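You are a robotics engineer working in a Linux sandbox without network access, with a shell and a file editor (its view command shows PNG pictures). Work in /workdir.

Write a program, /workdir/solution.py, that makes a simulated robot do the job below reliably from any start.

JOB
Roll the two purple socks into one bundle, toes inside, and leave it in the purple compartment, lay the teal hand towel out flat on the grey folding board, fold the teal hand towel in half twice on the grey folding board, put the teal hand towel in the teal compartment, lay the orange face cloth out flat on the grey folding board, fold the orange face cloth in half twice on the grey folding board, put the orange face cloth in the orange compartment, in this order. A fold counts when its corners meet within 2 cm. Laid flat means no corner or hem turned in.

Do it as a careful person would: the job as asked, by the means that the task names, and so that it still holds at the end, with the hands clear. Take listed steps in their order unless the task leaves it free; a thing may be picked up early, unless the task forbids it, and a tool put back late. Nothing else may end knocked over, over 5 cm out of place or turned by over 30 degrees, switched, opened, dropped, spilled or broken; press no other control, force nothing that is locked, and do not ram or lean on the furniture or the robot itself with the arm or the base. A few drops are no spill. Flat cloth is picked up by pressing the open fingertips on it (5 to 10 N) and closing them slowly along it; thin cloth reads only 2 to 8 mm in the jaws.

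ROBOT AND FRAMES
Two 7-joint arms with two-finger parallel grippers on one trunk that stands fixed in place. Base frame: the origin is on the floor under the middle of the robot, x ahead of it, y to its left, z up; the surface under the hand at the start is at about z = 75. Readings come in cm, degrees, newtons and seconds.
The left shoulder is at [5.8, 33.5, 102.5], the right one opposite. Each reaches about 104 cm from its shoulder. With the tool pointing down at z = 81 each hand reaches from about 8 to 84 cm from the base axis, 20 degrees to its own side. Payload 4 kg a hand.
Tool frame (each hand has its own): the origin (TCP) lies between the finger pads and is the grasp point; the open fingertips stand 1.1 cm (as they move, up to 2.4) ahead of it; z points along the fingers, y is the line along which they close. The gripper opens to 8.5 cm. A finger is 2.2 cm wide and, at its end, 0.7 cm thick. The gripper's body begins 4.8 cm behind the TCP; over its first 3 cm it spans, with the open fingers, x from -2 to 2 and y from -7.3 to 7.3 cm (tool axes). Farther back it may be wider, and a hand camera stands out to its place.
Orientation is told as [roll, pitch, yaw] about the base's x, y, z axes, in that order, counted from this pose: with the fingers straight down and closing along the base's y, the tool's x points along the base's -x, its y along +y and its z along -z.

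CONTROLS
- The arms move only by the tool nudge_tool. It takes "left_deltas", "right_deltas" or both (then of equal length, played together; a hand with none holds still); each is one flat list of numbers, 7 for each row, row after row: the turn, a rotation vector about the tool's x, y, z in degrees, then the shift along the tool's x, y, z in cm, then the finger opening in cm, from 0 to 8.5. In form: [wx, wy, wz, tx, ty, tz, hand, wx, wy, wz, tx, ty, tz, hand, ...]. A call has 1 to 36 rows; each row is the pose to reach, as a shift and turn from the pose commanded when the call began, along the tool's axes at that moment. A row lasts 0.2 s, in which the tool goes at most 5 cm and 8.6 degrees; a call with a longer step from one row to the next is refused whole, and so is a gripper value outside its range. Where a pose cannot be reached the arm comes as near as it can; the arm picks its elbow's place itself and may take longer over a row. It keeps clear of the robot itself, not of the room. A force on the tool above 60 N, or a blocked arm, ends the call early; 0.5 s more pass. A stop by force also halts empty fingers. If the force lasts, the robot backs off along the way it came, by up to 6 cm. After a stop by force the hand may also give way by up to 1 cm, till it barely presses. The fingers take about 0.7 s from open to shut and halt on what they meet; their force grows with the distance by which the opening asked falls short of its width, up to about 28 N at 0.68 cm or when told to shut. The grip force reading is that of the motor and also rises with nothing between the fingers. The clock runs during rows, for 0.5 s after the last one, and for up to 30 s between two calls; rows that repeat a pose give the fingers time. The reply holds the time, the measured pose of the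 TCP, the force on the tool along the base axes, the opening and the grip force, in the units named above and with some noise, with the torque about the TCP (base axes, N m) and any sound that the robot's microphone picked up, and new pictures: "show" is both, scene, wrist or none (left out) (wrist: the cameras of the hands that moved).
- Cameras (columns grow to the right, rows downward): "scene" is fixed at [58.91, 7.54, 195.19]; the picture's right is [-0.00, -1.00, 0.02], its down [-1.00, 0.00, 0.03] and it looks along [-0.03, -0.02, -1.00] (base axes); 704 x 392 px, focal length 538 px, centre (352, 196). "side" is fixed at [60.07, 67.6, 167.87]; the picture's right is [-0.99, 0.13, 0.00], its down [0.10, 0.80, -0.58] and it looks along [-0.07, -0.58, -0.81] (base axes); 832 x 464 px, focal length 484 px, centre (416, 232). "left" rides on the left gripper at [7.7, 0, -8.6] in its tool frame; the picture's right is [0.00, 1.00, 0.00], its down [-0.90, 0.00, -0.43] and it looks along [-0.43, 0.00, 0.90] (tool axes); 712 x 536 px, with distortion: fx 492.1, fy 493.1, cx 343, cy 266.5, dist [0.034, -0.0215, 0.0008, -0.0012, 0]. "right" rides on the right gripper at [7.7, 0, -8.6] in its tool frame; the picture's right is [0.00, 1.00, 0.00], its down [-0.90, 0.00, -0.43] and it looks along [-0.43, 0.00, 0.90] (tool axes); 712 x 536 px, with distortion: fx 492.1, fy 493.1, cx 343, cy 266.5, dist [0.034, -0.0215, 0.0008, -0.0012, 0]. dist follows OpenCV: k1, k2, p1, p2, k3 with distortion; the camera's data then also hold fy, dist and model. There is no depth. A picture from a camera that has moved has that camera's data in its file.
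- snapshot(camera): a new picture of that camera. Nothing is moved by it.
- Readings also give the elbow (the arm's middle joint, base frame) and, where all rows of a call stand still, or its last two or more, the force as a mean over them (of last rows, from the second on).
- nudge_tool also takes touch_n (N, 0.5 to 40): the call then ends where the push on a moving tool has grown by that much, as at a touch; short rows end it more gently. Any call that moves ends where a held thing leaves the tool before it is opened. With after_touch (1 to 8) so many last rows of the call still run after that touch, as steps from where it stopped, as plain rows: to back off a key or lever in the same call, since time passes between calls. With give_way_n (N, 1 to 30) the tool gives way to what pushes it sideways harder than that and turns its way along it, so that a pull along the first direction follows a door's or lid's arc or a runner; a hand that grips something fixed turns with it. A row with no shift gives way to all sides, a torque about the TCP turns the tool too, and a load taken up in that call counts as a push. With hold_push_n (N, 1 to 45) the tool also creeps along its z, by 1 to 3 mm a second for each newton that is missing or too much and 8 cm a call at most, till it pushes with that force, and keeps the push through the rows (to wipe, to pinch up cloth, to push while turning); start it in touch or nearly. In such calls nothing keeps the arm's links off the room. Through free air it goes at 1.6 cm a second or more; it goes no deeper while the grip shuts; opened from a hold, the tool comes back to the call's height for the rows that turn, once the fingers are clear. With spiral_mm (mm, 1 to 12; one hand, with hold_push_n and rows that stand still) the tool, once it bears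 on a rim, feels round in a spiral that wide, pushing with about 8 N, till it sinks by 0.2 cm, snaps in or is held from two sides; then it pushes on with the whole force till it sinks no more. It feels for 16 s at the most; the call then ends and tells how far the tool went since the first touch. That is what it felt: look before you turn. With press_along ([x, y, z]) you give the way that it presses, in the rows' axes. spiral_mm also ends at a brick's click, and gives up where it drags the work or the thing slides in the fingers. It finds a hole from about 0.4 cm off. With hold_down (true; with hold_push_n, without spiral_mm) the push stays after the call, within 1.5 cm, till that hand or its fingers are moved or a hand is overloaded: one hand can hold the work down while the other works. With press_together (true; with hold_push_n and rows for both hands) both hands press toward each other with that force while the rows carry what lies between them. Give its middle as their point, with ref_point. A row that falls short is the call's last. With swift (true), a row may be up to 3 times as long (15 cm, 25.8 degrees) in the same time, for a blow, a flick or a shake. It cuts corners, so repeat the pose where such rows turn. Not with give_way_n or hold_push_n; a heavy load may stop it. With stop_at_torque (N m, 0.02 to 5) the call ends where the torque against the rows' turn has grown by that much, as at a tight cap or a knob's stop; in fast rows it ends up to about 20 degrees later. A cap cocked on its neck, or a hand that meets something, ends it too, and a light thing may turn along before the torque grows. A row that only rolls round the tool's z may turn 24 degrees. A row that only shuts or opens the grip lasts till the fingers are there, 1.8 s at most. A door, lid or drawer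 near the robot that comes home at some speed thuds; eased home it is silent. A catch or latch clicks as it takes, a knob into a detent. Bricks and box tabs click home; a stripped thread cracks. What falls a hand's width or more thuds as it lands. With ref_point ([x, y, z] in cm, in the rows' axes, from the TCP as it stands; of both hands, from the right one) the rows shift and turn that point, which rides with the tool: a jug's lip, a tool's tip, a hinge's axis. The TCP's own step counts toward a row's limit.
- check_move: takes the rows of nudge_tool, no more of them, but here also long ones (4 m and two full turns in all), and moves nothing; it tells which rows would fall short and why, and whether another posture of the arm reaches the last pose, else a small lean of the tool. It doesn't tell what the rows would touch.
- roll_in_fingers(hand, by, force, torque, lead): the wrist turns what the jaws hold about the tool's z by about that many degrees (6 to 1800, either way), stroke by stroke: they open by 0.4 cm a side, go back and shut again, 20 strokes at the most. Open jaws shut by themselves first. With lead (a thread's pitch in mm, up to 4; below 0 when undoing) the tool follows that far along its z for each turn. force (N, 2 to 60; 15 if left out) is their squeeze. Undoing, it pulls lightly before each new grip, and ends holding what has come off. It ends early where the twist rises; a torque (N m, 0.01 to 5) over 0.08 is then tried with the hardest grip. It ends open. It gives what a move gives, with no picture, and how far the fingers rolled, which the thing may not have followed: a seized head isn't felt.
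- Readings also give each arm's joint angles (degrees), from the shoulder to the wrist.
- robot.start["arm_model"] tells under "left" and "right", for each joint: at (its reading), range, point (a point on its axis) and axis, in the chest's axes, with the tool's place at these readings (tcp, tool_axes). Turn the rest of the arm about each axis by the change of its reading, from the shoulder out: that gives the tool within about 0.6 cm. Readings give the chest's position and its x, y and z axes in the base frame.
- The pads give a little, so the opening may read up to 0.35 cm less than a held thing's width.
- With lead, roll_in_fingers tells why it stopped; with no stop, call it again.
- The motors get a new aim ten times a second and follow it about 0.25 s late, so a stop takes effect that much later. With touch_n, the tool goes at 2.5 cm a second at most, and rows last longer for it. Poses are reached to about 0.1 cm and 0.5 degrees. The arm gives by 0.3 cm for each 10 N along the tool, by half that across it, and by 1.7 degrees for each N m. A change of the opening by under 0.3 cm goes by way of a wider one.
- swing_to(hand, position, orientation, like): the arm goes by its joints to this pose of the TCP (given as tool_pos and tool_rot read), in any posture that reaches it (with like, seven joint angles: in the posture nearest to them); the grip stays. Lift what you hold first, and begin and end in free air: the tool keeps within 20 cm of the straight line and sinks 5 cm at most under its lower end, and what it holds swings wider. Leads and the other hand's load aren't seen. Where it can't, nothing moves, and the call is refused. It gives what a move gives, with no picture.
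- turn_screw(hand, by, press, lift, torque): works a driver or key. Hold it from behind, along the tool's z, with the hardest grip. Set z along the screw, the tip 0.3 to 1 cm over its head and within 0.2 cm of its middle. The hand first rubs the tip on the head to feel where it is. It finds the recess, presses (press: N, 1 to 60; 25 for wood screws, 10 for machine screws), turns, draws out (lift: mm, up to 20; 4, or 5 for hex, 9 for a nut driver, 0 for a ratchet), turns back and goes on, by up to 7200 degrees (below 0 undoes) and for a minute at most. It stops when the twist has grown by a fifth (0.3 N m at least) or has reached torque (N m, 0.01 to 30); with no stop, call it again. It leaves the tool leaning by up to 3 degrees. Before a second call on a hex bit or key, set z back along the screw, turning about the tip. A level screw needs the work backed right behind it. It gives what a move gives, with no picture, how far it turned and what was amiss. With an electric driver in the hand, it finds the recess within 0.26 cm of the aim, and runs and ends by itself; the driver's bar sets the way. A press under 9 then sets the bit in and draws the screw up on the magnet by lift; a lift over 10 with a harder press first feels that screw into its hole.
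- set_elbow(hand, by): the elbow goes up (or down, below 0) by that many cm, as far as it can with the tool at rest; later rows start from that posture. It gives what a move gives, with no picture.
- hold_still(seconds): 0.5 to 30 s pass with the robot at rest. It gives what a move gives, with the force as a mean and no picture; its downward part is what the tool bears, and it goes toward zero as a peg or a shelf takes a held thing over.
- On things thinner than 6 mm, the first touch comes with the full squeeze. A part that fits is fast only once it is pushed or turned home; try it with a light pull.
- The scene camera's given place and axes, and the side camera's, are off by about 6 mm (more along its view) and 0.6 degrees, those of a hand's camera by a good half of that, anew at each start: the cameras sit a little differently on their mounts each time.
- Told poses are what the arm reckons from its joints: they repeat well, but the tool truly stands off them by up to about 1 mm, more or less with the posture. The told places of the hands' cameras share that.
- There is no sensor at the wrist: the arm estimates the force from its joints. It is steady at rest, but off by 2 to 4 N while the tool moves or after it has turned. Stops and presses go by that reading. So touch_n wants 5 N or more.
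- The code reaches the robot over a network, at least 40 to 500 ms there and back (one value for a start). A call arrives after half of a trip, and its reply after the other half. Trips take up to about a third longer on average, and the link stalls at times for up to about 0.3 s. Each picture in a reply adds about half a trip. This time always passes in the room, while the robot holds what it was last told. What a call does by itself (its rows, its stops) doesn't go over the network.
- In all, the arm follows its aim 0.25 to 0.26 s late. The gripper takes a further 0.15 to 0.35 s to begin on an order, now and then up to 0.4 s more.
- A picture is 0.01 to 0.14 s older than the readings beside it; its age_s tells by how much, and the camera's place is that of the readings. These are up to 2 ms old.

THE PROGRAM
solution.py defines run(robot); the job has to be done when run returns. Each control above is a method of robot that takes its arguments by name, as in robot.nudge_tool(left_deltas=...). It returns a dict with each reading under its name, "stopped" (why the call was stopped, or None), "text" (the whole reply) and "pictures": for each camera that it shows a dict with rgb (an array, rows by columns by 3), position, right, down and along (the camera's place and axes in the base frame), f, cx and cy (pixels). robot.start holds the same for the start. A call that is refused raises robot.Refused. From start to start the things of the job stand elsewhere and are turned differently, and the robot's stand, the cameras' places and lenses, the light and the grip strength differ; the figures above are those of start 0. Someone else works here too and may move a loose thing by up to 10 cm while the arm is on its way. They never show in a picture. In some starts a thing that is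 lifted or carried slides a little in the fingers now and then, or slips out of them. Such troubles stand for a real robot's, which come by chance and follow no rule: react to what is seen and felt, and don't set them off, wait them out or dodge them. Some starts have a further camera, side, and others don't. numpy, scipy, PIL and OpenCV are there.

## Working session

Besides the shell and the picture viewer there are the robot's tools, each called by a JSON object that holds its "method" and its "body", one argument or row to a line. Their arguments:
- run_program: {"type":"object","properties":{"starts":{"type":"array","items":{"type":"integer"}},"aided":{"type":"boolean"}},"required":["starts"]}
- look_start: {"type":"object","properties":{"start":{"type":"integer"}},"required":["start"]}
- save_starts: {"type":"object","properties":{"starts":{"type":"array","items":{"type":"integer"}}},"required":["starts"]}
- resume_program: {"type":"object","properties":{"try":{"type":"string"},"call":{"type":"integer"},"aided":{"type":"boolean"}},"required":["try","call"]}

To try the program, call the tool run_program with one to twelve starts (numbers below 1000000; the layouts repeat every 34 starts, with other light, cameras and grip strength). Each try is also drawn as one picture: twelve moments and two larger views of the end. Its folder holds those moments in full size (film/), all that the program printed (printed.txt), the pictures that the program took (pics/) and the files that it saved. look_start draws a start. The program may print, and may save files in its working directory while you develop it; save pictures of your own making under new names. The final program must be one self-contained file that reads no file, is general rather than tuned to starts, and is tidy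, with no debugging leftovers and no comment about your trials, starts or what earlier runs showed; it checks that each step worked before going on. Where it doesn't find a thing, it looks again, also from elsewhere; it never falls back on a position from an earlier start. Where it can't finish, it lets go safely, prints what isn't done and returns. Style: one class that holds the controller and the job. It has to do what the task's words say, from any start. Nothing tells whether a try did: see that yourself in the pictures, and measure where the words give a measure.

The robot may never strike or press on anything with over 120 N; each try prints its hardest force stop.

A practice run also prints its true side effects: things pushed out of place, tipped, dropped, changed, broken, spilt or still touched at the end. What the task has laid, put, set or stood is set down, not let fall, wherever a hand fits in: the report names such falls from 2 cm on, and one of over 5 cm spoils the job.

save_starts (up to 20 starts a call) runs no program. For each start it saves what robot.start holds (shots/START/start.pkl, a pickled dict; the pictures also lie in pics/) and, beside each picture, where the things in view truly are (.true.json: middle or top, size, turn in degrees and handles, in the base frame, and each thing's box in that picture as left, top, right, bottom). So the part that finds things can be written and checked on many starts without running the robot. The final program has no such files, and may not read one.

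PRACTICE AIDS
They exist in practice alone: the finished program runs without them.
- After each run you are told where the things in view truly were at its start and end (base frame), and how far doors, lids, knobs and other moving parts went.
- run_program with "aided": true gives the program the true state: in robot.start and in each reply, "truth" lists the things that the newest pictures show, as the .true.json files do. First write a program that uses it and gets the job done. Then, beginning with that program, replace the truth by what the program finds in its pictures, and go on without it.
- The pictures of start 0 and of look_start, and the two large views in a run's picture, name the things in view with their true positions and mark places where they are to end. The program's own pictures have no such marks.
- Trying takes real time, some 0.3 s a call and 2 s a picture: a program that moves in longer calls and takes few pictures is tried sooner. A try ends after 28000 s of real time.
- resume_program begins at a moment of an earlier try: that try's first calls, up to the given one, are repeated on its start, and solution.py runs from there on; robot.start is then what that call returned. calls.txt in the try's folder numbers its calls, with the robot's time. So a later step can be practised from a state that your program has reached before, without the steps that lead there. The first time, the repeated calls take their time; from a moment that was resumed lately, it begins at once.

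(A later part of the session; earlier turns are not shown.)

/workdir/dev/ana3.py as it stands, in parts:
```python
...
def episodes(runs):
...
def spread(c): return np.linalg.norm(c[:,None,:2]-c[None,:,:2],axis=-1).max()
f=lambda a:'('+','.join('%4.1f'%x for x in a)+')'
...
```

{"method": "run_program", "body": {
  "starts": [66,67,68,69,70,71,73,74,75,76,77,78],
  "aided": true
}}

```text
start 66: the program ran to its end; ended at 827 s after 305 calls; force stops 0; side effects: none; picture: runs/013_start66/film.png
truly, at the start (base frame, cm): purple compartment top [53.9, -45.0, 75.5], turned -90.0 degrees; purple sock middle [59.7, 6.7, 76.5], its own corners (two of the hem, then the upper outer ends) [[46.5, -7.2, 76.8], [67.6, 2.5, 76.3], [68.6, 24.9, 76.4], [60.5, 24.9, 76.7]], the middle of its top edge [57.6, 5.3, 76.4], 100% lying open; purple sock middle [72.5, 0.7, 76.5], its own corners (two of the hem, then the upper outer ends) [[59.3, -13.2, 76.8], [80.4, -3.5, 76.3], [81.4, 18.9, 76.4], [73.3, 18.9, 76.7]], the middle of its top edge [70.4, -0.7, 76.4], 100% lying open; teal hand towel middle [71.6, 39.6, 77.1], its own corners [[59.1, 47.5, 76.2], [63.6, 30.0, 75.7], [78.5, 31.4, 79.9], [79.1, 49.6, 77.6]], 36% lying open; grey folding board top [63.5, 3.8, 76.2], turned -90.0 degrees; teal compartment top [71.1, -36.5, 75.5], turned -90.0 degrees; orange face cloth middle [53.1, 37.8, 77.0], its own corners [[57.2, 46.1, 81.5], [46.2, 46.2, 76.6], [48.6, 32.1, 80.9], [59.2, 29.6, 75.7]], 45% lying open; orange compartment top [53.9, -29.3, 75.5], turned -90.0 degrees; cream wash tray middle [63.1, 39.0, 76.7], turned -84.0 degrees; grey folding board middle [63.5, 3.8, 75.6], turned -90.0 degrees; folded grey t-shirt middle [52.1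, 75.0, 78.1], turned -89.0 degrees; folded grey t-shirt middle [51.6, 74.4, 76.0], turned -91.0 degrees; yellow t-shirt middle [27.7, 71.0, 77.2], its own corners (two of the hem, then the upper outer ends) [[22.6, 68.7, 75.3], [28.1, 71.6, 75.2], [30.9, 64.8, 75.1], [23.3, 82.5, 75.1]], the middle of its top edge [32.2, 74.5, 75.2], 22% lying open
truly, at the end (base frame, cm): purple compartment top [53.9, -45.0, 75.5], turned -90.0 degrees; purple sock middle [63.4, 70.6, 78.5], its own corners (two of the hem, then the upper outer ends) [[57.3, 64.9, 76.7], [63.8, 75.8, 75.1], [57.9, 77.7, 80.2], [58.0, 71.8, 80.9]], the middle of its top edge [65.3, 69.1, 77.0], 46% lying open; purple sock middle [50.8, -67.3, 77.8], its own corners (two of the hem, then the upper outer ends) [[40.4, -68.2, 75.3], [55.6, -71.3, 78.0], [54.8, -63.2, 78.5], [52.1, -63.3, 77.4]], the middle of its top edge [52.1, -66.6, 79.6], 39% lying open; teal hand towel middle [71.5, 39.6, 77.0], its own corners [[57.6, 46.4, 75.7], [63.6, 30.0, 75.6], [78.5, 31.4, 79.8], [79.1, 49.6, 77.5]], 37% lying open; grey folding board top [63.5, 3.8, 76.2], turned -90.0 degrees; teal compartment top [71.1, -36.5, 75.5], turned -90.0 degrees; orange face cloth middle [57.8, -2.1, 77.5], its own corners [[53.2, -9.1, 76.5], [52.4, -6.5, 76.5], [52.9, -7.8, 78.2], [53.2, -9.0, 77.2]], 27% lying open; orange compartment top [53.9, -29.3, 75.5], turned -90.0 degrees; cream wash tray middle [63.1, 39.0, 76.7], turned -84.0 degrees; grey folding board middle [63.5, 3.8, 75.6], turned -90.0 degrees; wooden linen sorter middle [62.5, -36.5, 76.6], turned -90.0 degrees; folded grey t-shirt middle [52.1, 75.0, 78.1], turned -89.0 degrees; folded grey t-shirt middle [51.6, 74.4, 76.0], turned -91.0 degrees

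start 67: the program ran to its end; ended at 846 s after 302 calls; force stops 0; side effects: none; picture: runs/013_start67/film.png
truly, at the start (base frame, cm): purple compartment top [53.9, -40.0, 75.5], turned -90.0 degrees; purple sock middle [59.7, 11.7, 76.5], its own corners (two of the hem, then the upper outer ends) [[46.5, -2.2, 76.8], [67.6, 7.5, 76.3], [68.6, 29.9, 76.4], [60.5, 29.9, 76.7]], the middle of its top edge [57.6, 10.3, 76.4], 100% lying open; purple sock middle [72.5, 5.7, 76.5], its own corners (two of the hem, then the upper outer ends) [[59.3, -8.2, 76.8], [80.4, 1.5, 76.3], [81.4, 23.9, 76.4], [73.3, 23.9, 76.7]], the middle of its top edge [70.4, 4.3, 76.4], 100% lying open; teal hand towel middle [70.0, 43.0, 77.1], its own corners [[59.0, 52.9, 76.2], [60.5, 34.9, 75.7], [75.4, 33.7, 79.9], [79.1, 51.5, 77.6]], 36% lying open; grey folding board top [63.5, 8.8, 76.2], turned -90.0 degrees; teal compartment top [71.1, -31.5, 75.5], turned -90.0 degrees; orange face cloth middle [51.5, 44.3, 77.0], its own corners [[56.9, 51.8, 81.5], [46.1, 53.8, 76.6], [46.1, 39.5, 80.9], [56.1, 35.2, 75.7]], 45% lying open; orange compartment top [53.9, -24.3, 75.5], turned -90.0 degrees; cream wash tray middle [61.6, 43.8, 76.7], turned -94.0 degrees; grey folding board middle [63.5, 8.8, 75.6], turned -90.0 degrees
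truly, at the end (base frame, cm): purple compartment top [53.9, -40.0, 75.5], turned -90.0 degrees; purple sock middle [62.1, 74.2, 79.1], its own corners (two of the hem, then the upper outer ends) [[60.1, 69.5, 75.1], [64.3, 77.9, 77.8], [59.3, 82.9, 79.8], [58.0, 76.8, 82.0]], the middle of its top edge [63.3, 71.2, 81.9], 41% lying open; purple sock middle [51.7, -60.1, 78.0], its own corners (two of the hem, then the upper outer ends) [[43.4, -60.1, 75.1], [58.2, -62.4, 78.4], [55.6, -57.4, 77.6], [50.0, -56.4, 76.5]], the middle of its top edge [51.3, -59.3, 78.2], 35% lying open; teal hand towel middle [54.8, -2.0, 77.6], its own corners [[49.2, -10.9, 76.5], [48.2, -11.3, 77.3], [48.7, -12.1, 77.8], [48.6, -11.1, 78.9]], 27% lying open; grey folding board top [63.5, 8.8, 76.2], turned -90.0 degrees; teal compartment top [71.1, -31.5, 75.5], turned -90.0 degrees; orange face cloth middle [51.8, 44.2, 76.9], its own corners [[59.6, 52.0, 81.0], [46.1, 53.8, 76.5], [46.1, 39.4, 80.8], [56.1, 35.2, 75.6]], 50% lying open; orange compartment top [53.9, -24.3, 75.5], turned -90.0 degrees; cream wash tray middle [61.6, 43.8, 76.7], turned -94.0 degrees; grey folding board middle [63.5, 8.8, 75.6], turned -90.0 degrees; wooden linen sorter middle [62.5, -31.5, 76.6], turned -90.0 degrees; folded grey t-shirt middle [52.1, 80.0, 78.1], turned -89.0 degrees

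start 68: the program ran to its end; ended at 801 s after 270 calls; force stops 0; side effects: none; picture: runs/013_start68/film.png
truly, at the start (base frame, cm): purple compartment top [58.9, -45.0, 75.5], turned -90.0 degrees; purple sock middle [64.7, 6.7, 76.5], its own corners (two of the hem, then the upper outer ends) [[51.5, -7.2, 76.8], [72.6, 2.5, 76.3], [73.6, 24.9, 76.4], [65.5, 24.9, 76.7]], the middle of its top edge [62.6, 5.3, 76.4], 100% lying open; purple sock middle [77.5, 0.7, 76.5], its own corners (two of the hem, then the upper outer ends) [[64.3, -13.2, 76.8], [85.4, -3.5, 76.3], [86.4, 18.9, 76.4], [78.3, 18.9, 76.7]], the middle of its top edge [75.4, -0.7, 76.4], 100% lying open; teal hand towel middle [74.8, 38.5, 77.1], its own corners [[63.5, 48.0, 76.2], [65.6, 30.1, 75.7], [80.4, 29.3, 79.9], [83.6, 47.3, 77.6]], 36% lying open; grey folding board top [68.5, 3.8, 76.2], turned -90.0 degrees; teal compartment top [76.1, -36.5, 75.5], turned -90.0 degrees; orange face cloth middle [56.2, 39.2, 77.0], its own corners [[61.4, 46.9, 81.5], [50.6, 48.5, 76.6], [51.0, 34.2, 80.9], [61.1, 30.3, 75.7]], 44% lying open; orange compartment top [58.9, -29.3, 75.5], turned -90.0 degrees; cream wash tray middle [66.3, 39.0, 76.7], turned -92.0 degrees; grey folding board middle [68.5, 3.8, 75.6], turned -90.0 degrees; wooden linen sorter middle [67.5, -36.5, 76.6], turned -90.0 degrees
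truly, at the end (base frame, cm): purple compartment top [58.9, -45.0, 75.5], turned -90.0 degrees; purple sock middle [65.8, 71.2, 80.4], its own corners (two of the hem, then the upper outer ends) [[63.3, 64.7, 76.7], [69.6, 75.2, 78.1], [61.0, 80.1, 79.5], [59.1, 73.9, 80.3]], the middle of its top edge [66.3, 68.9, 82.1], 46% lying open; purple sock middle [56.6, -66.4, 78.0], its own corners (two of the hem, then the upper outer ends) [[47.1, -62.4, 75.2], [59.1, -71.4, 81.5], [61.3, -62.4, 77.6], [55.7, -62.8, 76.5]], the middle of its top edge [58.8, -65.8, 80.5], 37% lying open; teal hand towel middle [74.7, 38.4, 77.1], its own corners [[61.9, 47.2, 75.7], [65.5, 30.1, 75.6], [80.4, 29.3, 79.8], [83.6, 47.3, 77.5]], 37% lying open; grey folding board top [68.5, 3.8, 76.2], turned -90.0 degrees; teal compartment top [76.1, -36.5, 75.5], turned -90.0 degrees; orange face cloth middle [62.2, -1.1, 77.0], its own corners [[54.5, -13.3, 78.2], [54.4, -11.5, 78.1], [55.6, 12.8, 76.8], [73.5, 1.0, 77.3]], 60% lying open; orange compartment top [58.9, -29.3, 75.5], turned -90.0 degrees; grey folding board middle [68.5, 3.8, 75.6], turned -90.0 degrees; wooden linen sorter middle [67.5, -36.5, 76.6], turned -90.0 degrees; cream wash tray middle [66.3, 39.0, 76.7], turned -92.0 degrees

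start 69: the program ran to its end; ended at 847 s after 308 calls; force stops 0; side effects: hand towel is still touched; picture: runs/013_start69/film.png
truly, at the start (base frame, cm): purple compartment top [58.9, -50.0, 75.5], turned -90.0 degrees; purple sock middle [64.7, 1.7, 76.5], its own corners (two of the hem, then the upper outer ends) [[51.5, -12.2, 76.8], [72.6, -2.5, 76.3], [73.6, 19.9, 76.4], [65.5, 19.9, 76.7]], the middle of its top edge [62.6, 0.3, 76.4], 100% lying open; purple sock middle [77.5, -4.3, 76.5], its own corners (two of the hem, then the upper outer ends) [[64.3, -18.2, 76.8], [85.4, -8.5, 76.3], [86.4, 13.9, 76.4], [78.3, 13.9, 76.7]], the middle of its top edge [75.4, -5.7, 76.4], 100% lying open; teal hand towel middle [74.4, 32.9, 77.1], its own corners [[62.9, 42.2, 76.2], [65.4, 24.3, 75.7], [80.3, 23.9, 79.9], [83.0, 41.9, 77.6]], 36% lying open; grey folding board top [68.5, -1.2, 76.2], turned -90.0 degrees; teal compartment top [76.1, -41.5, 75.5], turned -90.0 degrees; orange face cloth middle [55.8, 33.3, 77.0], its own corners [[60.9, 41.0, 81.5], [50.0, 42.4, 76.6], [50.7, 28.1, 80.9], [60.9, 24.4, 75.7]], 44% lying open; orange compartment top [58.9, -34.3, 75.5], turned -90.0 degrees; cream wash tray middle [65.9, 33.3, 76.7], turned -91.0 degrees; grey folding board middle [68.5, -1.2, 75.6], turned -90.0 degrees
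truly, at the end (base frame, cm): purple compartment top [58.9, -50.0, 75.5], turned -90.0 degrees; purple sock middle [65.6, 65.5, 80.9], its own corners (two of the hem, then the upper outer ends) [[64.2, 64.9, 79.2], [66.1, 67.5, 79.9], [60.0, 72.5, 79.3], [57.7, 65.5, 79.7]], the middle of its top edge [64.9, 60.6, 82.4], 34% lying open; purple sock middle [53.5, -72.9, 77.0], its own corners (two of the hem, then the upper outer ends) [[43.8, -74.0, 73.1], [54.2, -79.5, 78.4], [60.5, -66.7, 77.3], [54.5, -67.5, 76.8]], the middle of its top edge [52.2, -74.0, 78.0], 49% lying open; teal hand towel middle [63.1, -3.0, 76.6], its own corners [[75.4, 15.6, 76.8], [53.9, 16.8, 77.3], [48.2, -19.3, 77.3], [69.6, -21.9, 76.4]], 89% lying open; grey folding board top [68.5, -1.2, 76.2], turned -90.0 degrees; teal compartment top [76.1, -41.5, 75.5], turned -90.0 degrees; orange face cloth middle [56.2, 33.2, 76.9], its own corners [[63.6, 41.1, 80.8], [50.0, 42.4, 76.5], [50.7, 28.2, 80.8], [61.0, 24.4, 75.6]], 49% lying open; orange compartment top [58.9, -34.3, 75.5], turned -90.0 degrees; grey folding board middle [68.5, -1.2, 75.6], turned -90.0 degrees; wooden linen sorter middle [67.5, -41.5, 76.6], turned -90.0 degrees; cream wash tray middle [65.9, 33.3, 76.7], turned -91.0 degrees

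start 70: the program ran to its end; ended at 847 s after 283 calls; force stops 0; side effects: none; picture: runs/013_start70/film.png
truly, at the start (base frame, cm): purple compartment top [53.9, -45.0, 75.5], turned -90.0 degrees; purple sock middle [59.7, 6.7, 76.5], its own corners (two of the hem, then the upper outer ends) [[46.5, -7.2, 76.8], [67.6, 2.5, 76.3], [68.6, 24.9, 76.4], [60.5, 24.9, 76.7]], the middle of its top edge [57.6, 5.3, 76.4], 100% lying open; purple sock middle [72.5, 0.7, 76.5], its own corners (two of the hem, then the upper outer ends) [[59.3, -13.2, 76.8], [80.4, -3.5, 76.3], [81.4, 18.9, 76.4], [73.3, 18.9, 76.7]], the middle of its top edge [70.4, -0.7, 76.4], 100% lying open; teal hand towel middle [71.2, 38.8, 77.1], its own corners [[60.2, 48.6, 76.2], [61.8, 30.6, 75.7], [76.7, 29.5, 79.9], [80.3, 47.4, 77.6]], 36% lying open; grey folding board top [63.5, 3.8, 76.2], turned -90.0 degrees; teal compartment top [71.1, -36.5, 75.5], turned -90.0 degrees; orange face cloth middle [52.7, 40.0, 77.0], its own corners [[58.1, 47.5, 81.5], [47.3, 49.4, 76.6], [47.4, 35.1, 80.9], [57.4, 30.9, 75.7]], 45% lying open; orange compartment top [53.9, -29.3, 75.5], turned -90.0 degrees; cream wash tray middle [62.8, 39.5, 76.7], turned -94.0 degrees; grey folding board middle [63.5, 3.8, 75.6], turned -90.0 degrees; folded grey t-shirt middle [52.1, 75.0, 78.1], turned -89.0 degrees; folded grey t-shirt middle [51.6, 74.4, 76.0], turned -91.0 degrees; wooden linen sorter middle [62.5, -36.5, 76.6], turned -90.0 degrees
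truly, at the end (base frame, cm): purple compartment top [53.9, -45.0, 75.5], turned -90.0 degrees; purple sock middle [64.3, 69.4, 77.8], its own corners (two of the hem, then the upper outer ends) [[58.3, 64.5, 75.6], [63.1, 71.3, 75.1], [59.1, 76.9, 79.8], [59.8, 71.2, 81.9]], the middle of its top edge [67.7, 66.1, 76.6], 51% lying open; purple sock middle [51.2, -65.9, 77.6], its own corners (two of the hem, then the upper outer ends) [[41.0, -61.2, 75.2], [50.3, -70.9, 79.4], [57.0, -64.8, 77.2], [53.1, -62.1, 76.9]], the middle of its top edge [54.4, -64.1, 79.5], 42% lying open; teal hand towel middle [71.1, 38.7, 77.1], its own corners [[58.3, 47.6, 75.7], [61.8, 30.6, 75.6], [76.7, 29.5, 79.9], [80.3, 47.4, 77.5]], 37% lying open; grey folding board top [63.5, 3.8, 76.2], turned -90.0 degrees; teal compartment top [71.1, -36.5, 75.5], turned -90.0 degrees; orange face cloth middle [54.6, -6.4, 77.6], its own corners [[47.8, -10.4, 77.2], [48.5, -11.6, 79.0], [47.9, -12.4, 77.9], [48.7, -11.7, 77.2]], 29% lying open; orange compartment top [53.9, -29.3, 75.5], turned -90.0 degrees; cream wash tray middle [62.8, 39.5, 76.7], turned -94.0 degrees; grey folding board middle [63.5, 3.8, 75.6], turned -90.0 degrees; wooden linen sorter middle [62.5, -36.5, 76.6], turned -90.0 degrees; folded grey t-shirt middle [52.1, 75.0, 78.1], turned -89.0 degrees; folded grey t-shirt middle [51.6, 74.4, 76.0], turned -91.0 degrees

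start 71: the program ran to its end; ended at 810 s after 294 calls; force stops 0; side effects: none; picture: runs/013_start71/film.png
truly, at the start (base frame, cm): purple compartment top [48.9, -50.0, 75.5], turned -90.0 degrees; purple sock middle [54.7, 1.7, 76.5], its own corners (two of the hem, then the upper outer ends) [[41.5, -12.2, 76.8], [62.6, -2.5, 76.3], [63.6, 19.9, 76.4], [55.5, 19.9, 76.7]], the middle of its top edge [52.6, 0.3, 76.4], 100% lying open; purple sock middle [67.5, -4.3, 76.5], its own corners (two of the hem, then the upper outer ends) [[54.3, -18.2, 76.8], [75.4, -8.5, 76.3], [76.4, 13.9, 76.4], [68.3, 13.9, 76.7]], the middle of its top edge [65.4, -5.7, 76.4], 100% lying open; teal hand towel middle [67.1, 35.2, 77.1], its own corners [[55.5, 44.2, 76.2], [58.4, 26.4, 75.7], [73.3, 26.3, 79.9], [75.6, 44.4, 77.6]], 35% lying open; grey folding board top [58.5, -1.2, 76.2], turned -90.0 degrees; teal compartment top [66.1, -41.5, 75.5], turned -90.0 degrees; orange face cloth middle [48.6, 35.1, 77.0], its own corners [[53.4, 43.0, 81.5], [42.5, 44.1, 76.6], [43.6, 29.8, 80.9], [53.9, 26.4, 75.7]], 44% lying open; orange compartment top [48.9, -34.3, 75.5], turned -90.0 degrees; grey folding board middle [58.5, -1.2, 75.6], turned -90.0 degrees; cream wash tray middle [58.7, 35.3, 76.7], turned -89.0 degrees; wooden linen sorter middle [57.5, -41.5, 76.6], turned -90.0 degrees
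truly, at the end (base frame, cm): purple compartment top [48.9, -50.0, 75.5], turned -90.0 degrees; purple sock middle [56.5, 65.6, 80.3], its own corners (two of the hem, then the upper outer ends) [[54.2, 61.3, 79.4], [57.7, 68.4, 79.2], [48.6, 70.4, 79.3], [49.7, 63.7, 80.0]], the middle of its top edge [59.8, 62.7, 81.3], 41% lying open; purple sock middle [45.2, -72.5, 77.9], its own corners (two of the hem, then the upper outer ends) [[36.0, -75.5, 75.3], [48.8, -76.0, 81.5], [49.6, -67.5, 78.1], [44.4, -69.3, 76.8]], the middle of its top edge [45.9, -71.2, 79.7], 38% lying open; teal hand towel middle [67.1, 35.1, 77.1], its own corners [[53.7, 43.1, 75.7], [58.4, 26.4, 75.6], [73.3, 26.3, 79.9], [75.6, 44.4, 77.5]], 36% lying open; grey folding board top [58.5, -1.2, 76.2], turned -90.0 degrees; teal compartment top [66.1, -41.5, 75.5], turned -90.0 degrees; orange face cloth middle [55.8, -9.2, 77.6], its own corners [[49.5, -13.3, 76.5], [49.8, -14.5, 77.1], [50.5, -15.5, 76.5], [50.8, -14.1, 78.1]], 28% lying open; orange compartment top [48.9, -34.3, 75.5], turned -90.0 degrees; cream wash tray middle [58.7, 35.3, 76.7], turned -89.0 degrees; grey folding board middle [58.5, -1.2, 75.6], turned -90.0 degrees; wooden linen sorter middle [57.5, -41.5, 76.6], turned -90.0 degrees; folded grey t-shirt middle [47.1, 70.0, 78.1], turned -89.0 degrees; folded grey t-shirt middle [46.6, 69.4, 76.0], turned -91.0 degrees

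start 73: the program ran to its end; ended at 849 s after 319 calls; force stops 0; side effects: face cloth is still touched; picture: runs/013_start73/film.png
truly, at the start (base frame, cm): purple compartment top [58.9, -50.0, 75.5], turned -90.0 degrees; purple sock middle [64.7, 1.7, 76.5], its own corners (two of the hem, then the upper outer ends) [[51.5, -12.2, 76.8], [72.6, -2.5, 76.3], [73.6, 19.9, 76.4], [65.5, 19.9, 76.7]], the middle of its top edge [62.6, 0.3, 76.4], 100% lying open; purple sock middle [77.5, -4.3, 76.5], its own corners (two of the hem, then the upper outer ends) [[64.3, -18.2, 76.8], [85.4, -8.5, 76.3], [86.4, 13.9, 76.4], [78.3, 13.9, 76.7]], the middle of its top edge [75.4, -5.7, 76.4], 100% lying open; teal hand towel middle [77.0, 32.6, 77.1], its own corners [[66.2, 42.7, 76.2], [67.4, 24.6, 75.7], [82.3, 23.2, 79.9], [86.3, 41.0, 77.6]], 36% lying open; grey folding board top [68.5, -1.2, 76.2], turned -90.0 degrees; teal compartment top [76.1, -41.5, 75.5], turned -90.0 degrees; orange face cloth middle [58.5, 34.2, 77.0], its own corners [[64.1, 41.6, 81.5], [53.3, 43.8, 76.6], [53.1, 29.5, 80.9], [63.0, 25.0, 75.7]], 44% lying open; orange compartment top [58.9, -34.3, 75.5], turned -90.0 degrees; cream wash tray middle [68.6, 33.5, 76.7], turned -95.0 degrees; grey folding board middle [68.5, -1.2, 75.6], turned -90.0 degrees
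truly, at the end (base frame, cm): purple compartment top [58.9, -50.0, 75.5], turned -90.0 degrees; purple sock middle [66.8, 66.6, 80.3], its own corners (two of the hem, then the upper outer ends) [[63.7, 60.8, 79.4], [68.5, 68.4, 79.2], [61.2, 73.7, 79.3], [61.3, 67.6, 81.0]], the middle of its top edge [68.0, 64.4, 81.6], 39% lying open; purple sock middle [57.7, -71.1, 78.0], its own corners (two of the hem, then the upper outer ends) [[49.9, -65.9, 75.1], [61.9, -77.5, 81.4], [60.6, -67.9, 77.8], [53.8, -66.3, 76.6]], the middle of its top edge [59.5, -70.7, 79.3], 39% lying open; teal hand towel middle [76.9, 32.5, 77.1], its own corners [[64.3, 41.7, 75.8], [67.4, 24.6, 75.6], [82.3, 23.2, 79.9], [86.3, 41.0, 77.5]], 37% lying open; grey folding board top [68.5, -1.2, 76.2], turned -90.0 degrees; teal compartment top [76.1, -41.5, 75.5], turned -90.0 degrees; orange face cloth middle [67.4, -0.2, 76.6], its own corners [[56.4, -12.2, 77.6], [56.2, 11.6, 78.1], [79.8, 11.4, 76.6], [77.6, -13.3, 76.5]], 93% lying open; orange compartment top [58.9, -34.3, 75.5], turned -90.0 degrees; grey folding board middle [68.5, -1.2, 75.6], turned -90.0 degrees; cream wash tray middle [68.6, 33.5, 76.7], turned -95.0 degrees; wooden linen sorter middle [67.5, -41.5, 76.6], turned -90.0 degrees

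start 74: the program ran to its end; ended at 846 s after 302 calls; force stops 0; side effects: hand towel is still touched; picture: runs/013_start74/film.png
truly, at the start (base frame, cm): purple compartment top [43.9, -50.0, 75.5], turned -90.0 degrees; purple sock middle [49.7, 1.7, 76.5], its own corners (two of the hem, then the upper outer ends) [[36.5, -12.2, 76.8], [57.6, -2.5, 76.3], [58.6, 19.9, 76.4], [50.5, 19.9, 76.7]], the middle of its top edge [47.6, 0.3, 76.4], 100% lying open; purple sock middle [62.5, -4.3, 76.5], its own corners (two of the hem, then the upper outer ends) [[49.3, -18.2, 76.8], [70.4, -8.5, 76.3], [71.4, 13.9, 76.4], [63.3, 13.9, 76.7]], the middle of its top edge [60.4, -5.7, 76.4], 100% lying open; teal hand towel middle [62.5, 34.1, 77.1], its own corners [[50.6, 42.9, 76.2], [53.9, 25.1, 75.7], [68.8, 25.3, 79.9], [70.7, 43.5, 77.6]], 36% lying open; grey folding board top [53.5, -1.2, 76.2], turned -90.0 degrees; teal compartment top [61.1, -41.5, 75.5], turned -90.0 degrees; orange face cloth middle [43.9, 33.6, 77.0], its own corners [[48.6, 41.6, 81.5], [37.7, 42.5, 76.6], [39.1, 28.3, 80.9], [49.4, 25.0, 75.7]], 45% lying open; orange compartment top [43.9, -34.3, 75.5], turned -90.0 degrees; cream wash tray middle [54.0, 34.1, 76.7], turned -88.0 degrees; grey folding board middle [53.5, -1.2, 75.6], turned -90.0 degrees; wooden linen sorter middle [52.5, -41.5, 76.6], turned -90.0 degrees
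truly, at the end (base frame, cm): purple compartment top [43.9, -50.0, 75.5], turned -90.0 degrees; purple sock middle [52.5, 65.2, 79.9], its own corners (two of the hem, then the upper outer ends) [[53.8, 65.1, 76.0], [52.3, 68.1, 79.2], [48.2, 72.9, 79.4], [46.3, 67.2, 81.7]], the middle of its top edge [51.3, 60.2, 82.0], 32% lying open; purple sock middle [41.4, -71.8, 77.2], its own corners (two of the hem, then the upper outer ends) [[30.7, -69.1, 75.3], [46.4, -76.7, 79.7], [44.4, -69.6, 78.0], [38.8, -69.7, 76.7]], the middle of its top edge [42.9, -69.2, 77.9], 44% lying open; teal hand towel middle [50.6, -3.4, 76.8], its own corners [[40.0, 17.2, 76.5], [61.9, 13.9, 81.3], [56.8, -22.1, 79.5], [34.7, -18.3, 76.5]], 90% lying open; grey folding board top [53.5, -1.2, 76.2], turned -90.0 degrees; teal compartment top [61.1, -41.5, 75.5], turned -90.0 degrees; orange face cloth middle [44.4, 33.5, 76.9], its own corners [[51.5, 42.0, 80.8], [37.7, 42.5, 76.5], [39.0, 28.3, 80.8], [53.6, 24.3, 79.9]], 52% lying open; orange compartment top [43.9, -34.3, 75.5], turned -90.0 degrees; grey folding board middle [53.5, -1.2, 75.6], turned -90.0 degrees; wooden linen sorter middle [52.5, -41.5, 76.6], turned -90.0 degrees; cream wash tray middle [54.0, 34.1, 76.7], turned -88.0 degrees

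start 75: the program ran to its end; ended at 847 s after 284 calls; force stops 0; side effects: hand towel is still touched; picture: runs/013_start75/film.png
truly, at the start (base frame, cm): purple compartment top [53.9, -40.0, 75.5], turned -90.0 degrees; purple sock middle [59.7, 11.7, 76.5], its own corners (two of the hem, then the upper outer ends) [[46.5, -2.2, 76.8], [67.6, 7.5, 76.3], [68.6, 29.9, 76.4], [60.5, 29.9, 76.7]], the middle of its top edge [57.6, 10.3, 76.4], 100% lying open; purple sock middle [72.5, 5.7, 76.5], its own corners (two of the hem, then the upper outer ends) [[59.3, -8.2, 76.8], [80.4, 1.5, 76.3], [81.4, 23.9, 76.4], [73.3, 23.9, 76.7]], the middle of its top edge [70.4, 4.3, 76.4], 100% lying open; teal hand towel middle [70.2, 44.9, 77.1], its own corners [[58.7, 54.3, 76.2], [61.1, 36.4, 75.7], [76.0, 35.9, 79.9], [78.8, 53.9, 77.6]], 36% lying open; grey folding board top [63.5, 8.8, 76.2], turned -90.0 degrees; teal compartment top [71.1, -31.5, 75.5], turned -90.0 degrees; orange face cloth middle [51.6, 45.3, 77.0], its own corners [[56.7, 53.1, 81.5], [45.8, 54.5, 76.6], [46.5, 40.2, 80.9], [56.7, 36.5, 75.7]], 44% lying open; orange compartment top [53.9, -24.3, 75.5], turned -90.0 degrees; cream wash tray middle [61.7, 45.3, 76.7], turned -91.0 degrees; grey folding board middle [63.5, 8.8, 75.6], turned -90.0 degrees
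truly, at the end (base frame, cm): purple compartment top [53.9, -40.0, 75.5], turned -90.0 degrees; purple sock middle [60.0, 76.2, 80.5], its own corners (two of the hem, then the upper outer ends) [[58.1, 69.7, 76.6], [65.8, 80.7, 77.8], [54.6, 83.6, 79.9], [53.4, 77.4, 79.8]], the middle of its top edge [64.3, 74.9, 80.1], 40% lying open; purple sock middle [49.9, -62.7, 77.3], its own corners (two of the hem, then the upper outer ends) [[38.9, -63.8, 74.4], [48.2, -68.2, 77.8], [57.0, -57.9, 76.9], [52.1, -56.2, 77.2]], the middle of its top edge [51.9, -60.5, 78.4], 52% lying open; teal hand towel middle [56.2, 8.7, 77.6], its own corners [[53.0, -9.0, 77.1], [62.7, -8.1, 77.1], [56.8, 15.0, 79.6], [56.2, 24.9, 78.6]], 35% lying open; grey folding board top [63.5, 8.8, 76.2], turned -90.0 degrees; teal compartment top [71.1, -31.5, 75.5], turned -90.0 degrees; orange face cloth middle [52.0, 45.2, 76.9], its own corners [[59.7, 53.2, 80.7], [45.8, 54.5, 76.5], [46.5, 40.2, 80.8], [58.1, 36.4, 75.6]], 50% lying open; orange compartment top [53.9, -24.3, 75.5], turned -90.0 degrees; grey folding board middle [63.5, 8.8, 75.6], turned -90.0 degrees; cream wash tray middle [61.7, 45.3, 76.7], turned -91.0 degrees; wooden linen sorter middle [62.5, -31.5, 76.6], turned -90.0 degrees

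start 76: the program ran to its end; ended at 812 s after 266 calls; force stops 0; side effects: none; picture: runs/013_start76/film.png
truly, at the start (base frame, cm): purple compartment top [48.9, -50.0, 75.5], turned -90.0 degrees; purple sock middle [53.8, 1.5, 76.5], its own corners (two of the hem, then the upper outer ends) [[40.8, -12.6, 76.8], [61.7, -2.5, 76.3], [62.2, 19.9, 76.4], [54.1, 19.7, 76.7]], the middle of its top edge [51.7, 0.1, 76.4], 100% lying open; purple sock middle [66.7, -4.2, 76.5], its own corners (two of the hem, then the upper outer ends) [[53.8, -18.4, 76.8], [74.6, -8.3, 76.3], [75.2, 14.1, 76.4], [67.1, 14.0, 76.7]], the middle of its top edge [64.6, -5.7, 76.4], 100% lying open; teal hand towel middle [65.9, 32.3, 77.1], its own corners [[54.4, 41.4, 76.2], [57.1, 23.5, 75.7], [72.0, 23.3, 79.9], [74.4, 41.4, 77.6]], 36% lying open; grey folding board top [57.6, -1.3, 76.2], turned -89.0 degrees; teal compartment top [66.1, -41.5, 75.5], turned -90.0 degrees; orange face cloth middle [47.4, 32.3, 77.0], its own corners [[52.3, 40.2, 81.5], [41.4, 41.4, 76.6], [42.4, 27.1, 80.9], [52.6, 23.6, 75.7]], 43% lying open; orange compartment top [48.9, -34.3, 75.5], turned -90.0 degrees; cream wash tray middle [57.5, 32.5, 76.7], turned -90.0 degrees; grey folding board middle [57.6, -1.3, 75.6], turned -89.0 degrees; folded grey t-shirt middle [47.1, 70.0, 78.1], turned -89.0 degrees; folded grey t-shirt middle [46.6, 69.4, 76.0], turned -91.0 degrees
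truly, at the end (base frame, cm): purple compartment top [48.9, -50.0, 75.5], turned -90.0 degrees; purple sock middle [53.8, 64.9, 80.3], its own corners (two of the hem, then the upper outer ends) [[52.2, 59.6, 76.2], [57.3, 67.7, 79.2], [49.3, 72.1, 79.5], [48.1, 66.2, 81.0]], the middle of its top edge [53.1, 61.4, 82.5], 38% lying open; purple sock middle [45.2, -72.6, 77.3], its own corners (two of the hem, then the upper outer ends) [[34.2, -71.5, 74.5], [45.0, -79.7, 79.2], [51.2, -66.6, 76.7], [45.8, -69.2, 76.3]], the middle of its top edge [47.2, -72.5, 78.2], 51% lying open; teal hand towel middle [65.9, 32.2, 77.1], its own corners [[52.7, 40.4, 75.7], [57.1, 23.5, 75.7], [72.0, 23.3, 79.9], [74.4, 41.4, 77.5]], 37% lying open; grey folding board top [57.6, -1.3, 76.2], turned -89.0 degrees; teal compartment top [66.1, -41.5, 75.5], turned -90.0 degrees; orange face cloth middle [55.9, -8.3, 77.9], its own corners [[47.2, -10.8, 76.5], [51.6, -14.4, 76.5], [51.8, -11.8, 76.5], [46.6, -9.5, 77.2]], 28% lying open; orange compartment top [48.9, -34.3, 75.5], turned -90.0 degrees; cream wash tray middle [57.5, 32.5, 76.7], turned -90.0 degrees; grey folding board middle [57.6, -1.3, 75.6], turned -89.0 degrees; wooden linen sorter middle [57.5, -41.5, 76.6], turned -90.0 degrees; folded grey t-shirt middle [47.1, 70.0, 78.1], turned -89.0 degrees; folded grey t-shirt middle [46.6, 69.4, 76.0], turned -91.0 degrees

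start 77: the program ran to its end; ended at 847 s after 262 calls; force stops 0; side effects: hand towel is still touched; picture: runs/013_start77/film.png
truly, at the start (base frame, cm): purple compartment top [43.9, -45.0, 75.5], turned -90.0 degrees; purple sock middle [49.7, 6.7, 76.5], its own corners (two of the hem, then the upper outer ends) [[36.5, -7.2, 76.8], [57.6, 2.5, 76.3], [58.6, 24.9, 76.4], [50.5, 24.9, 76.7]], the middle of its top edge [47.6, 5.3, 76.4], 100% lying open; purple sock middle [62.5, 0.7, 76.5], its own corners (two of the hem, then the upper outer ends) [[49.3, -13.2, 76.8], [70.4, -3.5, 76.3], [71.4, 18.9, 76.4], [63.3, 18.9, 76.7]], the middle of its top edge [60.4, -0.7, 76.4], 100% lying open; teal hand towel middle [62.8, 36.9, 77.1], its own corners [[51.5, 46.4, 76.2], [53.7, 28.5, 75.7], [68.6, 27.8, 79.9], [71.6, 45.8, 77.6]], 36% lying open; grey folding board top [53.5, 3.8, 76.2], turned -90.0 degrees; teal compartment top [61.1, -36.5, 75.5], turned -90.0 degrees; orange face cloth middle [44.3, 37.6, 77.0], its own corners [[49.4, 45.3, 81.5], [38.6, 46.8, 76.6], [39.1, 32.5, 80.9], [49.2, 28.7, 75.7]], 45% lying open; orange compartment top [43.9, -29.3, 75.5], turned -90.0 degrees; grey folding board middle [53.5, 3.8, 75.6], turned -90.0 degrees; cream wash tray middle [54.4, 37.4, 76.7], turned -92.0 degrees
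truly, at the end (base frame, cm): purple compartment top [43.9, -45.0, 75.5], turned -90.0 degrees; purple sock middle [50.2, 70.2, 80.8], its own corners (two of the hem, then the upper outer ends) [[50.2, 64.8, 76.7], [54.2, 71.4, 77.7], [46.8, 77.4, 79.3], [45.1, 71.4, 80.3]], the middle of its top edge [48.9, 66.5, 83.2], 35% lying open; purple sock middle [40.2, -68.0, 77.6], its own corners (two of the hem, then the upper outer ends) [[29.8, -66.4, 75.2], [37.3, -67.3, 81.6], [46.8, -68.2, 76.4], [43.9, -65.7, 76.8]], the middle of its top edge [42.9, -67.0, 78.7], 41% lying open; teal hand towel middle [45.9, 2.6, 77.0], its own corners [[42.4, 22.3, 78.5], [39.9, 23.1, 77.2], [40.8, -16.8, 76.5], [42.2, -17.4, 77.3]], 50% lying open; grey folding board top [53.4, 3.8, 76.2], turned -90.0 degrees; teal compartment top [61.1, -36.5, 75.5], turned -90.0 degrees; orange face cloth middle [44.7, 37.3, 76.9], its own corners [[52.9, 46.2, 80.6], [38.6, 46.8, 76.5], [39.1, 32.5, 80.8], [52.2, 26.9, 80.1]], 53% lying open; orange compartment top [43.9, -29.3, 75.5], turned -90.0 degrees; cream wash tray middle [54.4, 37.4, 76.7], turned -92.0 degrees; grey folding board middle [53.4, 3.8, 75.6], turned -90.0 degrees; wooden linen sorter middle [52.5, -36.5, 76.6], turned -90.0 degrees

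start 78: the program ran to its end; ended at 833 s after 296 calls; force stops 0; side effects: none; picture: runs/013_start78/film.png
truly, at the start (base frame, cm): purple compartment top [53.9, -45.0, 75.5], turned -90.0 degrees; purple sock middle [59.7, 6.7, 76.5], its own corners (two of the hem, then the upper outer ends) [[46.5, -7.2, 76.8], [67.6, 2.5, 76.3], [68.6, 24.9, 76.4], [60.5, 24.9, 76.7]], the middle of its top edge [57.6, 5.3, 76.4], 100% lying open; purple sock middle [72.5, 0.7, 76.5], its own corners (two of the hem, then the upper outer ends) [[59.3, -13.2, 76.8], [80.4, -3.5, 76.3], [81.4, 18.9, 76.4], [73.3, 18.9, 76.7]], the middle of its top edge [70.4, -0.7, 76.4], 100% lying open; teal hand towel middle [71.0, 37.8, 77.1], its own corners [[60.5, 48.1, 76.2], [61.2, 30.1, 75.7], [76.0, 28.3, 79.9], [80.4, 46.0, 77.6]], 36% lying open; grey folding board top [63.5, 3.8, 76.2], turned -90.0 degrees; teal compartment top [71.1, -36.5, 75.5], turned -90.0 degrees; orange face cloth middle [52.6, 39.9, 77.0], its own corners [[58.3, 47.2, 81.5], [47.6, 49.6, 76.6], [47.0, 35.3, 80.9], [56.8, 30.6, 75.7]], 45% lying open; orange compartment top [53.9, -29.3, 75.5], turned -90.0 degrees; cream wash tray middle [62.6, 38.9, 76.7], turned -96.0 degrees; grey folding board middle [63.5, 3.8, 75.6], turned -90.0 degrees
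truly, at the end (base frame, cm): purple compartment top [53.9, -45.0, 75.5], turned -90.0 degrees; purple sock middle [64.0, 69.5, 77.3], its own corners (two of the hem, then the upper outer ends) [[58.1, 64.4, 77.2], [64.0, 73.2, 75.9], [56.9, 75.2, 80.3], [58.7, 69.2, 80.2]], the middle of its top edge [67.4, 66.7, 75.7], 51% lying open; purple sock middle [51.9, -65.9, 77.7], its own corners (two of the hem, then the upper outer ends) [[41.7, -64.1, 75.2], [57.7, -71.8, 79.5], [56.2, -63.6, 78.1], [50.6, -59.1, 77.1]], the middle of its top edge [55.7, -65.6, 79.0], 40% lying open; teal hand towel middle [70.9, 37.8, 77.1], its own corners [[58.5, 47.3, 75.7], [61.2, 30.1, 75.7], [76.0, 28.3, 79.9], [80.4, 46.0, 77.5]], 36% lying open; grey folding board top [63.5, 3.8, 76.2], turned -90.0 degrees; teal compartment top [71.1, -36.5, 75.5], turned -90.0 degrees; orange face cloth middle [55.0, -5.9, 77.5], its own corners [[48.9, -11.8, 76.9], [48.9, -11.8, 77.4], [49.6, -11.4, 78.8], [48.9, -10.8, 76.5]], 27% lying open; orange compartment top [53.9, -29.3, 75.5], turned -90.0 degrees; cream wash tray middle [62.6, 38.9, 76.7], turned -96.0 degrees; grey folding board middle [63.5, 3.8, 75.6], turned -90.0 degrees; wooden linen sorter middle [62.5, -36.5, 76.6], turned -90.0 degrees; folded grey t-shirt middle [52.1, 75.0, 78.1], turned -89.0 degrees; folded grey t-shirt middle [51.6, 74.4, 76.0], turned -91.0 degrees
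```

```bash
cd /workdir/dev; cat > ana7.py <<'EOF'
import sys,json,glob,numpy as np
from ana3 import episodes,spread,f
mode=sys.argv[1]; rows=[]
for d,E in episodes(sys.argv[2:]):
    P=E[1]['P']; name=d[-2:]+E[0]['what'][0]+'%03d'%E[0]['k']; b=E[0]['c']   # order: near right, far right, far left, near left
    T=[x for x in E if x['stage']==mode]; rel=lambda c:''.join(f((c[j]-c[0])[:2]) for j in (1,2,3))
    if mode=='f1':
        print(name,'p%d'%P['push'],' | '.join('L'+f((x['c'][2]-x['c'][3])[:2])+'R'+f((x['c'][1]-x['c'][0])[:2])+'~%.1f'%np.abs(np.diff(np.reshape(x['est'],(2,2,2)),axis=1)[:,0]-(x['c'][[2,1]]-x['c'][[3,0]])[:,:2]).max() for x in T if x['tag']=='first'),'' if any(x['stage']=='f2' for x in E) else 'ABORT')
    if mode=='f2' and T:
        print(name,P['second']['aside'],'p%d'%P['push'],['%.1f'%x['opening']['left'] for x in T if x['tag']=='put'],' | '.join(rel(x['c'])+' =%.1f ~%.1f'%(spread(x['c']),x['gap']) if x['tag']=='second' else 'S'+f(list(x['strokes'].values())[0][2][:2]) for x in T if x['tag'] in('second','stroke')))
    if mode=='stow':
        for i,x in enumerate(T):
            if x['tag']!='before': continue
            S=[]
            for y in T[i+1:]:
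                if y['tag']=='before': break
                S.append(y)
            t={y['tag']:y for y in S}; W=x['W']; h='right'
            if 'after' not in t or 'put' not in t: rows.append((W['kind'],9,9,9,name,'unfinished')); continue
            hung=int((t['hanging']['c'][:,2]>t['hanging']['tips'][h][2]-4).sum())
            rows.append((W['kind'],W['depth'],W['aside'],W['tilt'],'h%.1f w%.1f %s'%(W['height'],W['open'],W['finish'][0]),name[:3]+'%03d'%x['k'],'o%.1f %.1f n%d'%(t['pinched']['opening'][h],t['put']['opening'][h],hung),'%.1f'%spread(x['c']),'%.1f'%spread(t['pinched']['c']),'%.1f'%spread(t['put']['c']),'=%.1f'%spread(t['after']['c']),rel(t['after']['c']),'S %.1f'%spread(t['stroked']['c']) if 'stroked' in t else ''))
for r in sorted(rows,key=lambda r:str(r[:5])): print(*r)
EOF
python ana7.py stow 013 | sed 's/( /(/g; s/, /,/g'; grep -l Traceback ../runs/013*/log.txt | xargs -n1 tail -n2 | grep -v '^$' | sort | uniq -c
```

```text
A 3.2 0 -25 h1.0 w4.5 n 67t034 o1.5 1.1 n4 3.2 2.1 2.1 =2.1 (1.8,0.7)(1.2,-1.0)(1.8,-1.0) 
A 3.2 0 -25 h1.0 w4.5 n 70o042 o1.4 1.4 n4 3.6 3.2 3.3 =4.5 (-0.4,-1.6)(-2.6,1.0)(-1.8,2.7) S 4.3
A 3.2 0 -25 h1.0 w8.5 n 71o052 o1.8 1.7 n4 1.5 1.9 2.1 =1.4 (-0.7,-0.7)(-0.5,-1.3)(0.1,-0.7) 
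A 3.2 0 -25 h2.0 w4.5 n 70o036 o2.1 1.1 n4 2.7 1.8 2.5 =3.0 (0.3,-1.5)(-1.2,-0.3)(-0.7,1.3) S 3.6
A 3.2 0 -25 h2.0 w8.5 n 67t037 o1.3 1.2 n4 2.1 2.2 2.2 =3.6 (2.6,-0.7)(2.0,-2.4)(2.6,-2.5) 
A 3.2 0 -25 h2.0 w8.5 n 69t049 o2.7 1.1 n4 1.8 1.5 0.6 =1.2 (1.0,-0.6)(0.9,-0.6)(0.6,-0.4) 
A 3.2 0 0 h1.0 w4.5 n 77t020 o1.4 1.3 n4 4.2 2.6 2.6 =4.2 (0.3,-2.9)(1.0,-3.6)(-0.0,-4.2) 
A 3.2 0 0 h2.0 w8.5 n 78o034 o1.6 1.4 n4 2.0 1.9 3.3 =3.5 (-3.2,-1.2)(-3.5,-0.5)(-3.4,-0.4) 
A 4.4 0 -25 h1.0 w4.5 n 74t015 o1.6 1.5 n3 2.7 2.5 20.1 =21.8 (-15.4,-14.2)(-14.6,-15.3)(-15.7,-15.1) 
A 4.4 0 -25 h1.0 w4.5 n 76o049 o1.6 1.6 n4 3.9 3.1 2.6 =4.3 (-0.8,-3.0)(-0.9,-4.2)(-1.1,-2.3) 
A 4.4 0 -25 h1.0 w8.5 n 78o015 o1.4 1.3 n3 1.4 1.9 13.6 =15.1 (-7.8,-12.3)(-7.6,-13.1)(-7.8,-11.5) 
A 4.4 0 -25 h2.0 w4.5 n 69t052 o2.0 1.9 n4 1.2 1.7 2.6 =2.7 (0.8,-0.5)(0.8,-1.0)(1.7,-2.1) 
A 4.4 0 -25 h2.0 w4.5 n 73o062 o1.5 1.2 n3 1.6 2.8 14.4 =15.1 (-7.9,-12.8)(-8.4,-12.5)(-9.3,-11.9) 
A 4.4 0 -25 h2.0 w8.5 n 71o055 o2.0 1.9 n4 1.4 2.4 2.6 =1.8 (-0.7,-0.7)(-0.2,-1.8)(0.4,-1.3) 
A 4.4 0 0 h1.0 w4.5 n 75t016 o1.2 1.1 n3 1.5 2.5 22.5 =23.0 (-17.3,-14.2)(-16.9,-15.4)(-17.0,-15.5) 
A 4.4 0 0 h1.0 w4.5 n 77t017 o1.8 1.4 n4 3.2 3.2 4.2 =4.2 (0.8,-3.2)(1.5,-3.9)(0.3,-3.7) 
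A 4.4 0 0 h2.0 w4.5 n 68o025 o2.3 1.6 n4 1.7 1.7 2.0 =1.5 (-0.1,-0.4)(0.5,-0.5)(0.1,0.9) 
A 4.4 0 0 h2.0 w4.5 n 71o049 o1.9 1.6 n4 1.4 1.9 1.8 =1.5 (-0.2,-1.1)(-0.4,-1.5)(-0.1,0.0) 
diag 5.4 1.5 20 h1.6 w4.5 n 75t035 o0.8 0.7 n3 1.9 4.6 18.9 =21.4 (-17.3,-8.6)(-18.1,-9.2)(-19.4,-8.9) 
diag 5.4 3.2 0 h1.6 w4.5 n 78o037 o0.8 0.8 n3 3.5 3.3 2.7 =6.1 (-3.6,-4.9)(-5.1,-3.1)(-5.1,-2.9) 
diag 5.4 3.2 0 h2.6 w4.5 n 66o063 o1.0 1.0 n4 2.4 2.3 2.2 =2.7 (0.8,-2.6)(0.8,-2.5)(0.5,-1.3) 
diag 6.4 1.5 0 h1.6 w4.5 n 71o060 o3.2 1.1 n4 1.8 1.9 2.1 =2.4 (0.3,-1.2)(1.0,-2.2)(1.3,-0.8) 
diag 6.4 1.5 20 h2.6 w4.5 s 71o044 o0.9 0.9 n4 1.5 1.0 1.0 =1.4 (-0.4,-0.9)(-0.7,-1.2)(-1.0,0.0) 
diag 6.4 3.2 0 h2.6 w4.5 n 76o017 o0.9 0.8 n4 2.3 1.7 1.8 =2.5 (-0.6,-2.4)(-0.8,-2.4)(-1.9,-0.3) 
end 4.4 1.5 0 h1.6 w4.5 n 70o016 o1.0 1.0 n3 1.5 3.8 7.8 =9.3 (-6.6,-6.5)(-6.7,-5.5)(-8.1,-2.5) 
end 4.4 3.2 0 h1.6 w4.5 n 74t041 o1.5 1.4 n3 1.3 2.4 12.1 =14.0 (-2.2,-12.9)(-3.6,-13.5)(-4.0,-13.3) 
end 4.4 3.2 0 h1.6 w4.5 n 76o020 o0.9 0.8 n3 2.5 3.1 6.7 =7.4 (-5.8,-2.2)(-6.3,-1.9)(-7.4,0.7) 
end 4.4 3.2 0 h1.6 w4.5 s 69t021 o0.8 0.8 n3 2.1 4.5 18.4 =20.8 (-15.9,-10.6)(-17.1,-11.1)(-18.6,-9.3) 
end 4.4 3.2 20 h1.6 w4.5 n 70o050 o0.9 0.7 n3 2.8 4.2 7.0 =8.0 (-3.8,-1.1)(-8.0,-0.8)(-7.4,1.1) 
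end 4.4 3.2 20 h1.6 w4.5 s 66o029 o1.0 1.0 n3 2.2 3.6 8.5 =9.7 (-8.0,-4.4)(-8.6,-4.4)(-9.3,-1.2) 
end 4.4 3.2 20 h2.6 w4.5 s 76o052 o0.4 0.3 n2 4.3 3.1 6.1 =7.0 (-0.2,-2.6)(-4.6,1.1)(-5.2,2.4) 
end 5.4 1.5 0 h1.6 w4.5 s 73o044 o1.1 1.0 n3 1.7 1.4 9.5 =11.7 (-8.0,-8.2)(-8.6,-8.0)(-9.6,-5.2) 
end 5.4 1.5 0 h2.6 w4.5 s 70o046 o1.0 0.9 n4 4.3 3.5 3.7 =4.0 (-1.2,-1.2)(-3.1,0.5)(-2.4,2.6) S 2.8
end 5.4 1.5 20 h1.6 w4.5 s 66o025 o1.1 0.9 n4 1.1 0.6 3.8 =3.0 (-2.1,-0.2)(-2.3,-0.2)(-2.7,1.2) S 2.2
end 5.4 3.2 0 h1.6 w4.5 n 71o018 o1.1 1.0 n3 2.3 4.0 8.6 =9.7 (-8.8,-2.6)(-9.1,-3.3)(-9.7,-0.4) 
end 5.4 3.2 0 h1.6 w4.5 s 67t017 o0.9 0.9 n4 1.2 2.0 10.7 =14.1 (-7.6,-11.0)(-8.2,-11.5)(-9.3,-10.2) 
end 5.4 3.2 20 h1.6 w4.5 n 68o028 o1.1 1.0 n3 1.5 6.0 7.6 =8.9 (-8.0,-3.8)(-7.6,-3.6)(-8.0,-1.1) 
end 5.4 3.2 20 h1.6 w4.5 s 76o044 o1.0 0.9 n4 1.8 2.0 1.6 =3.9 (-0.8,-2.7)(-1.2,-3.7)(-1.2,-2.4) 
      7 <run_path>.GaveUp: practice time limit
```

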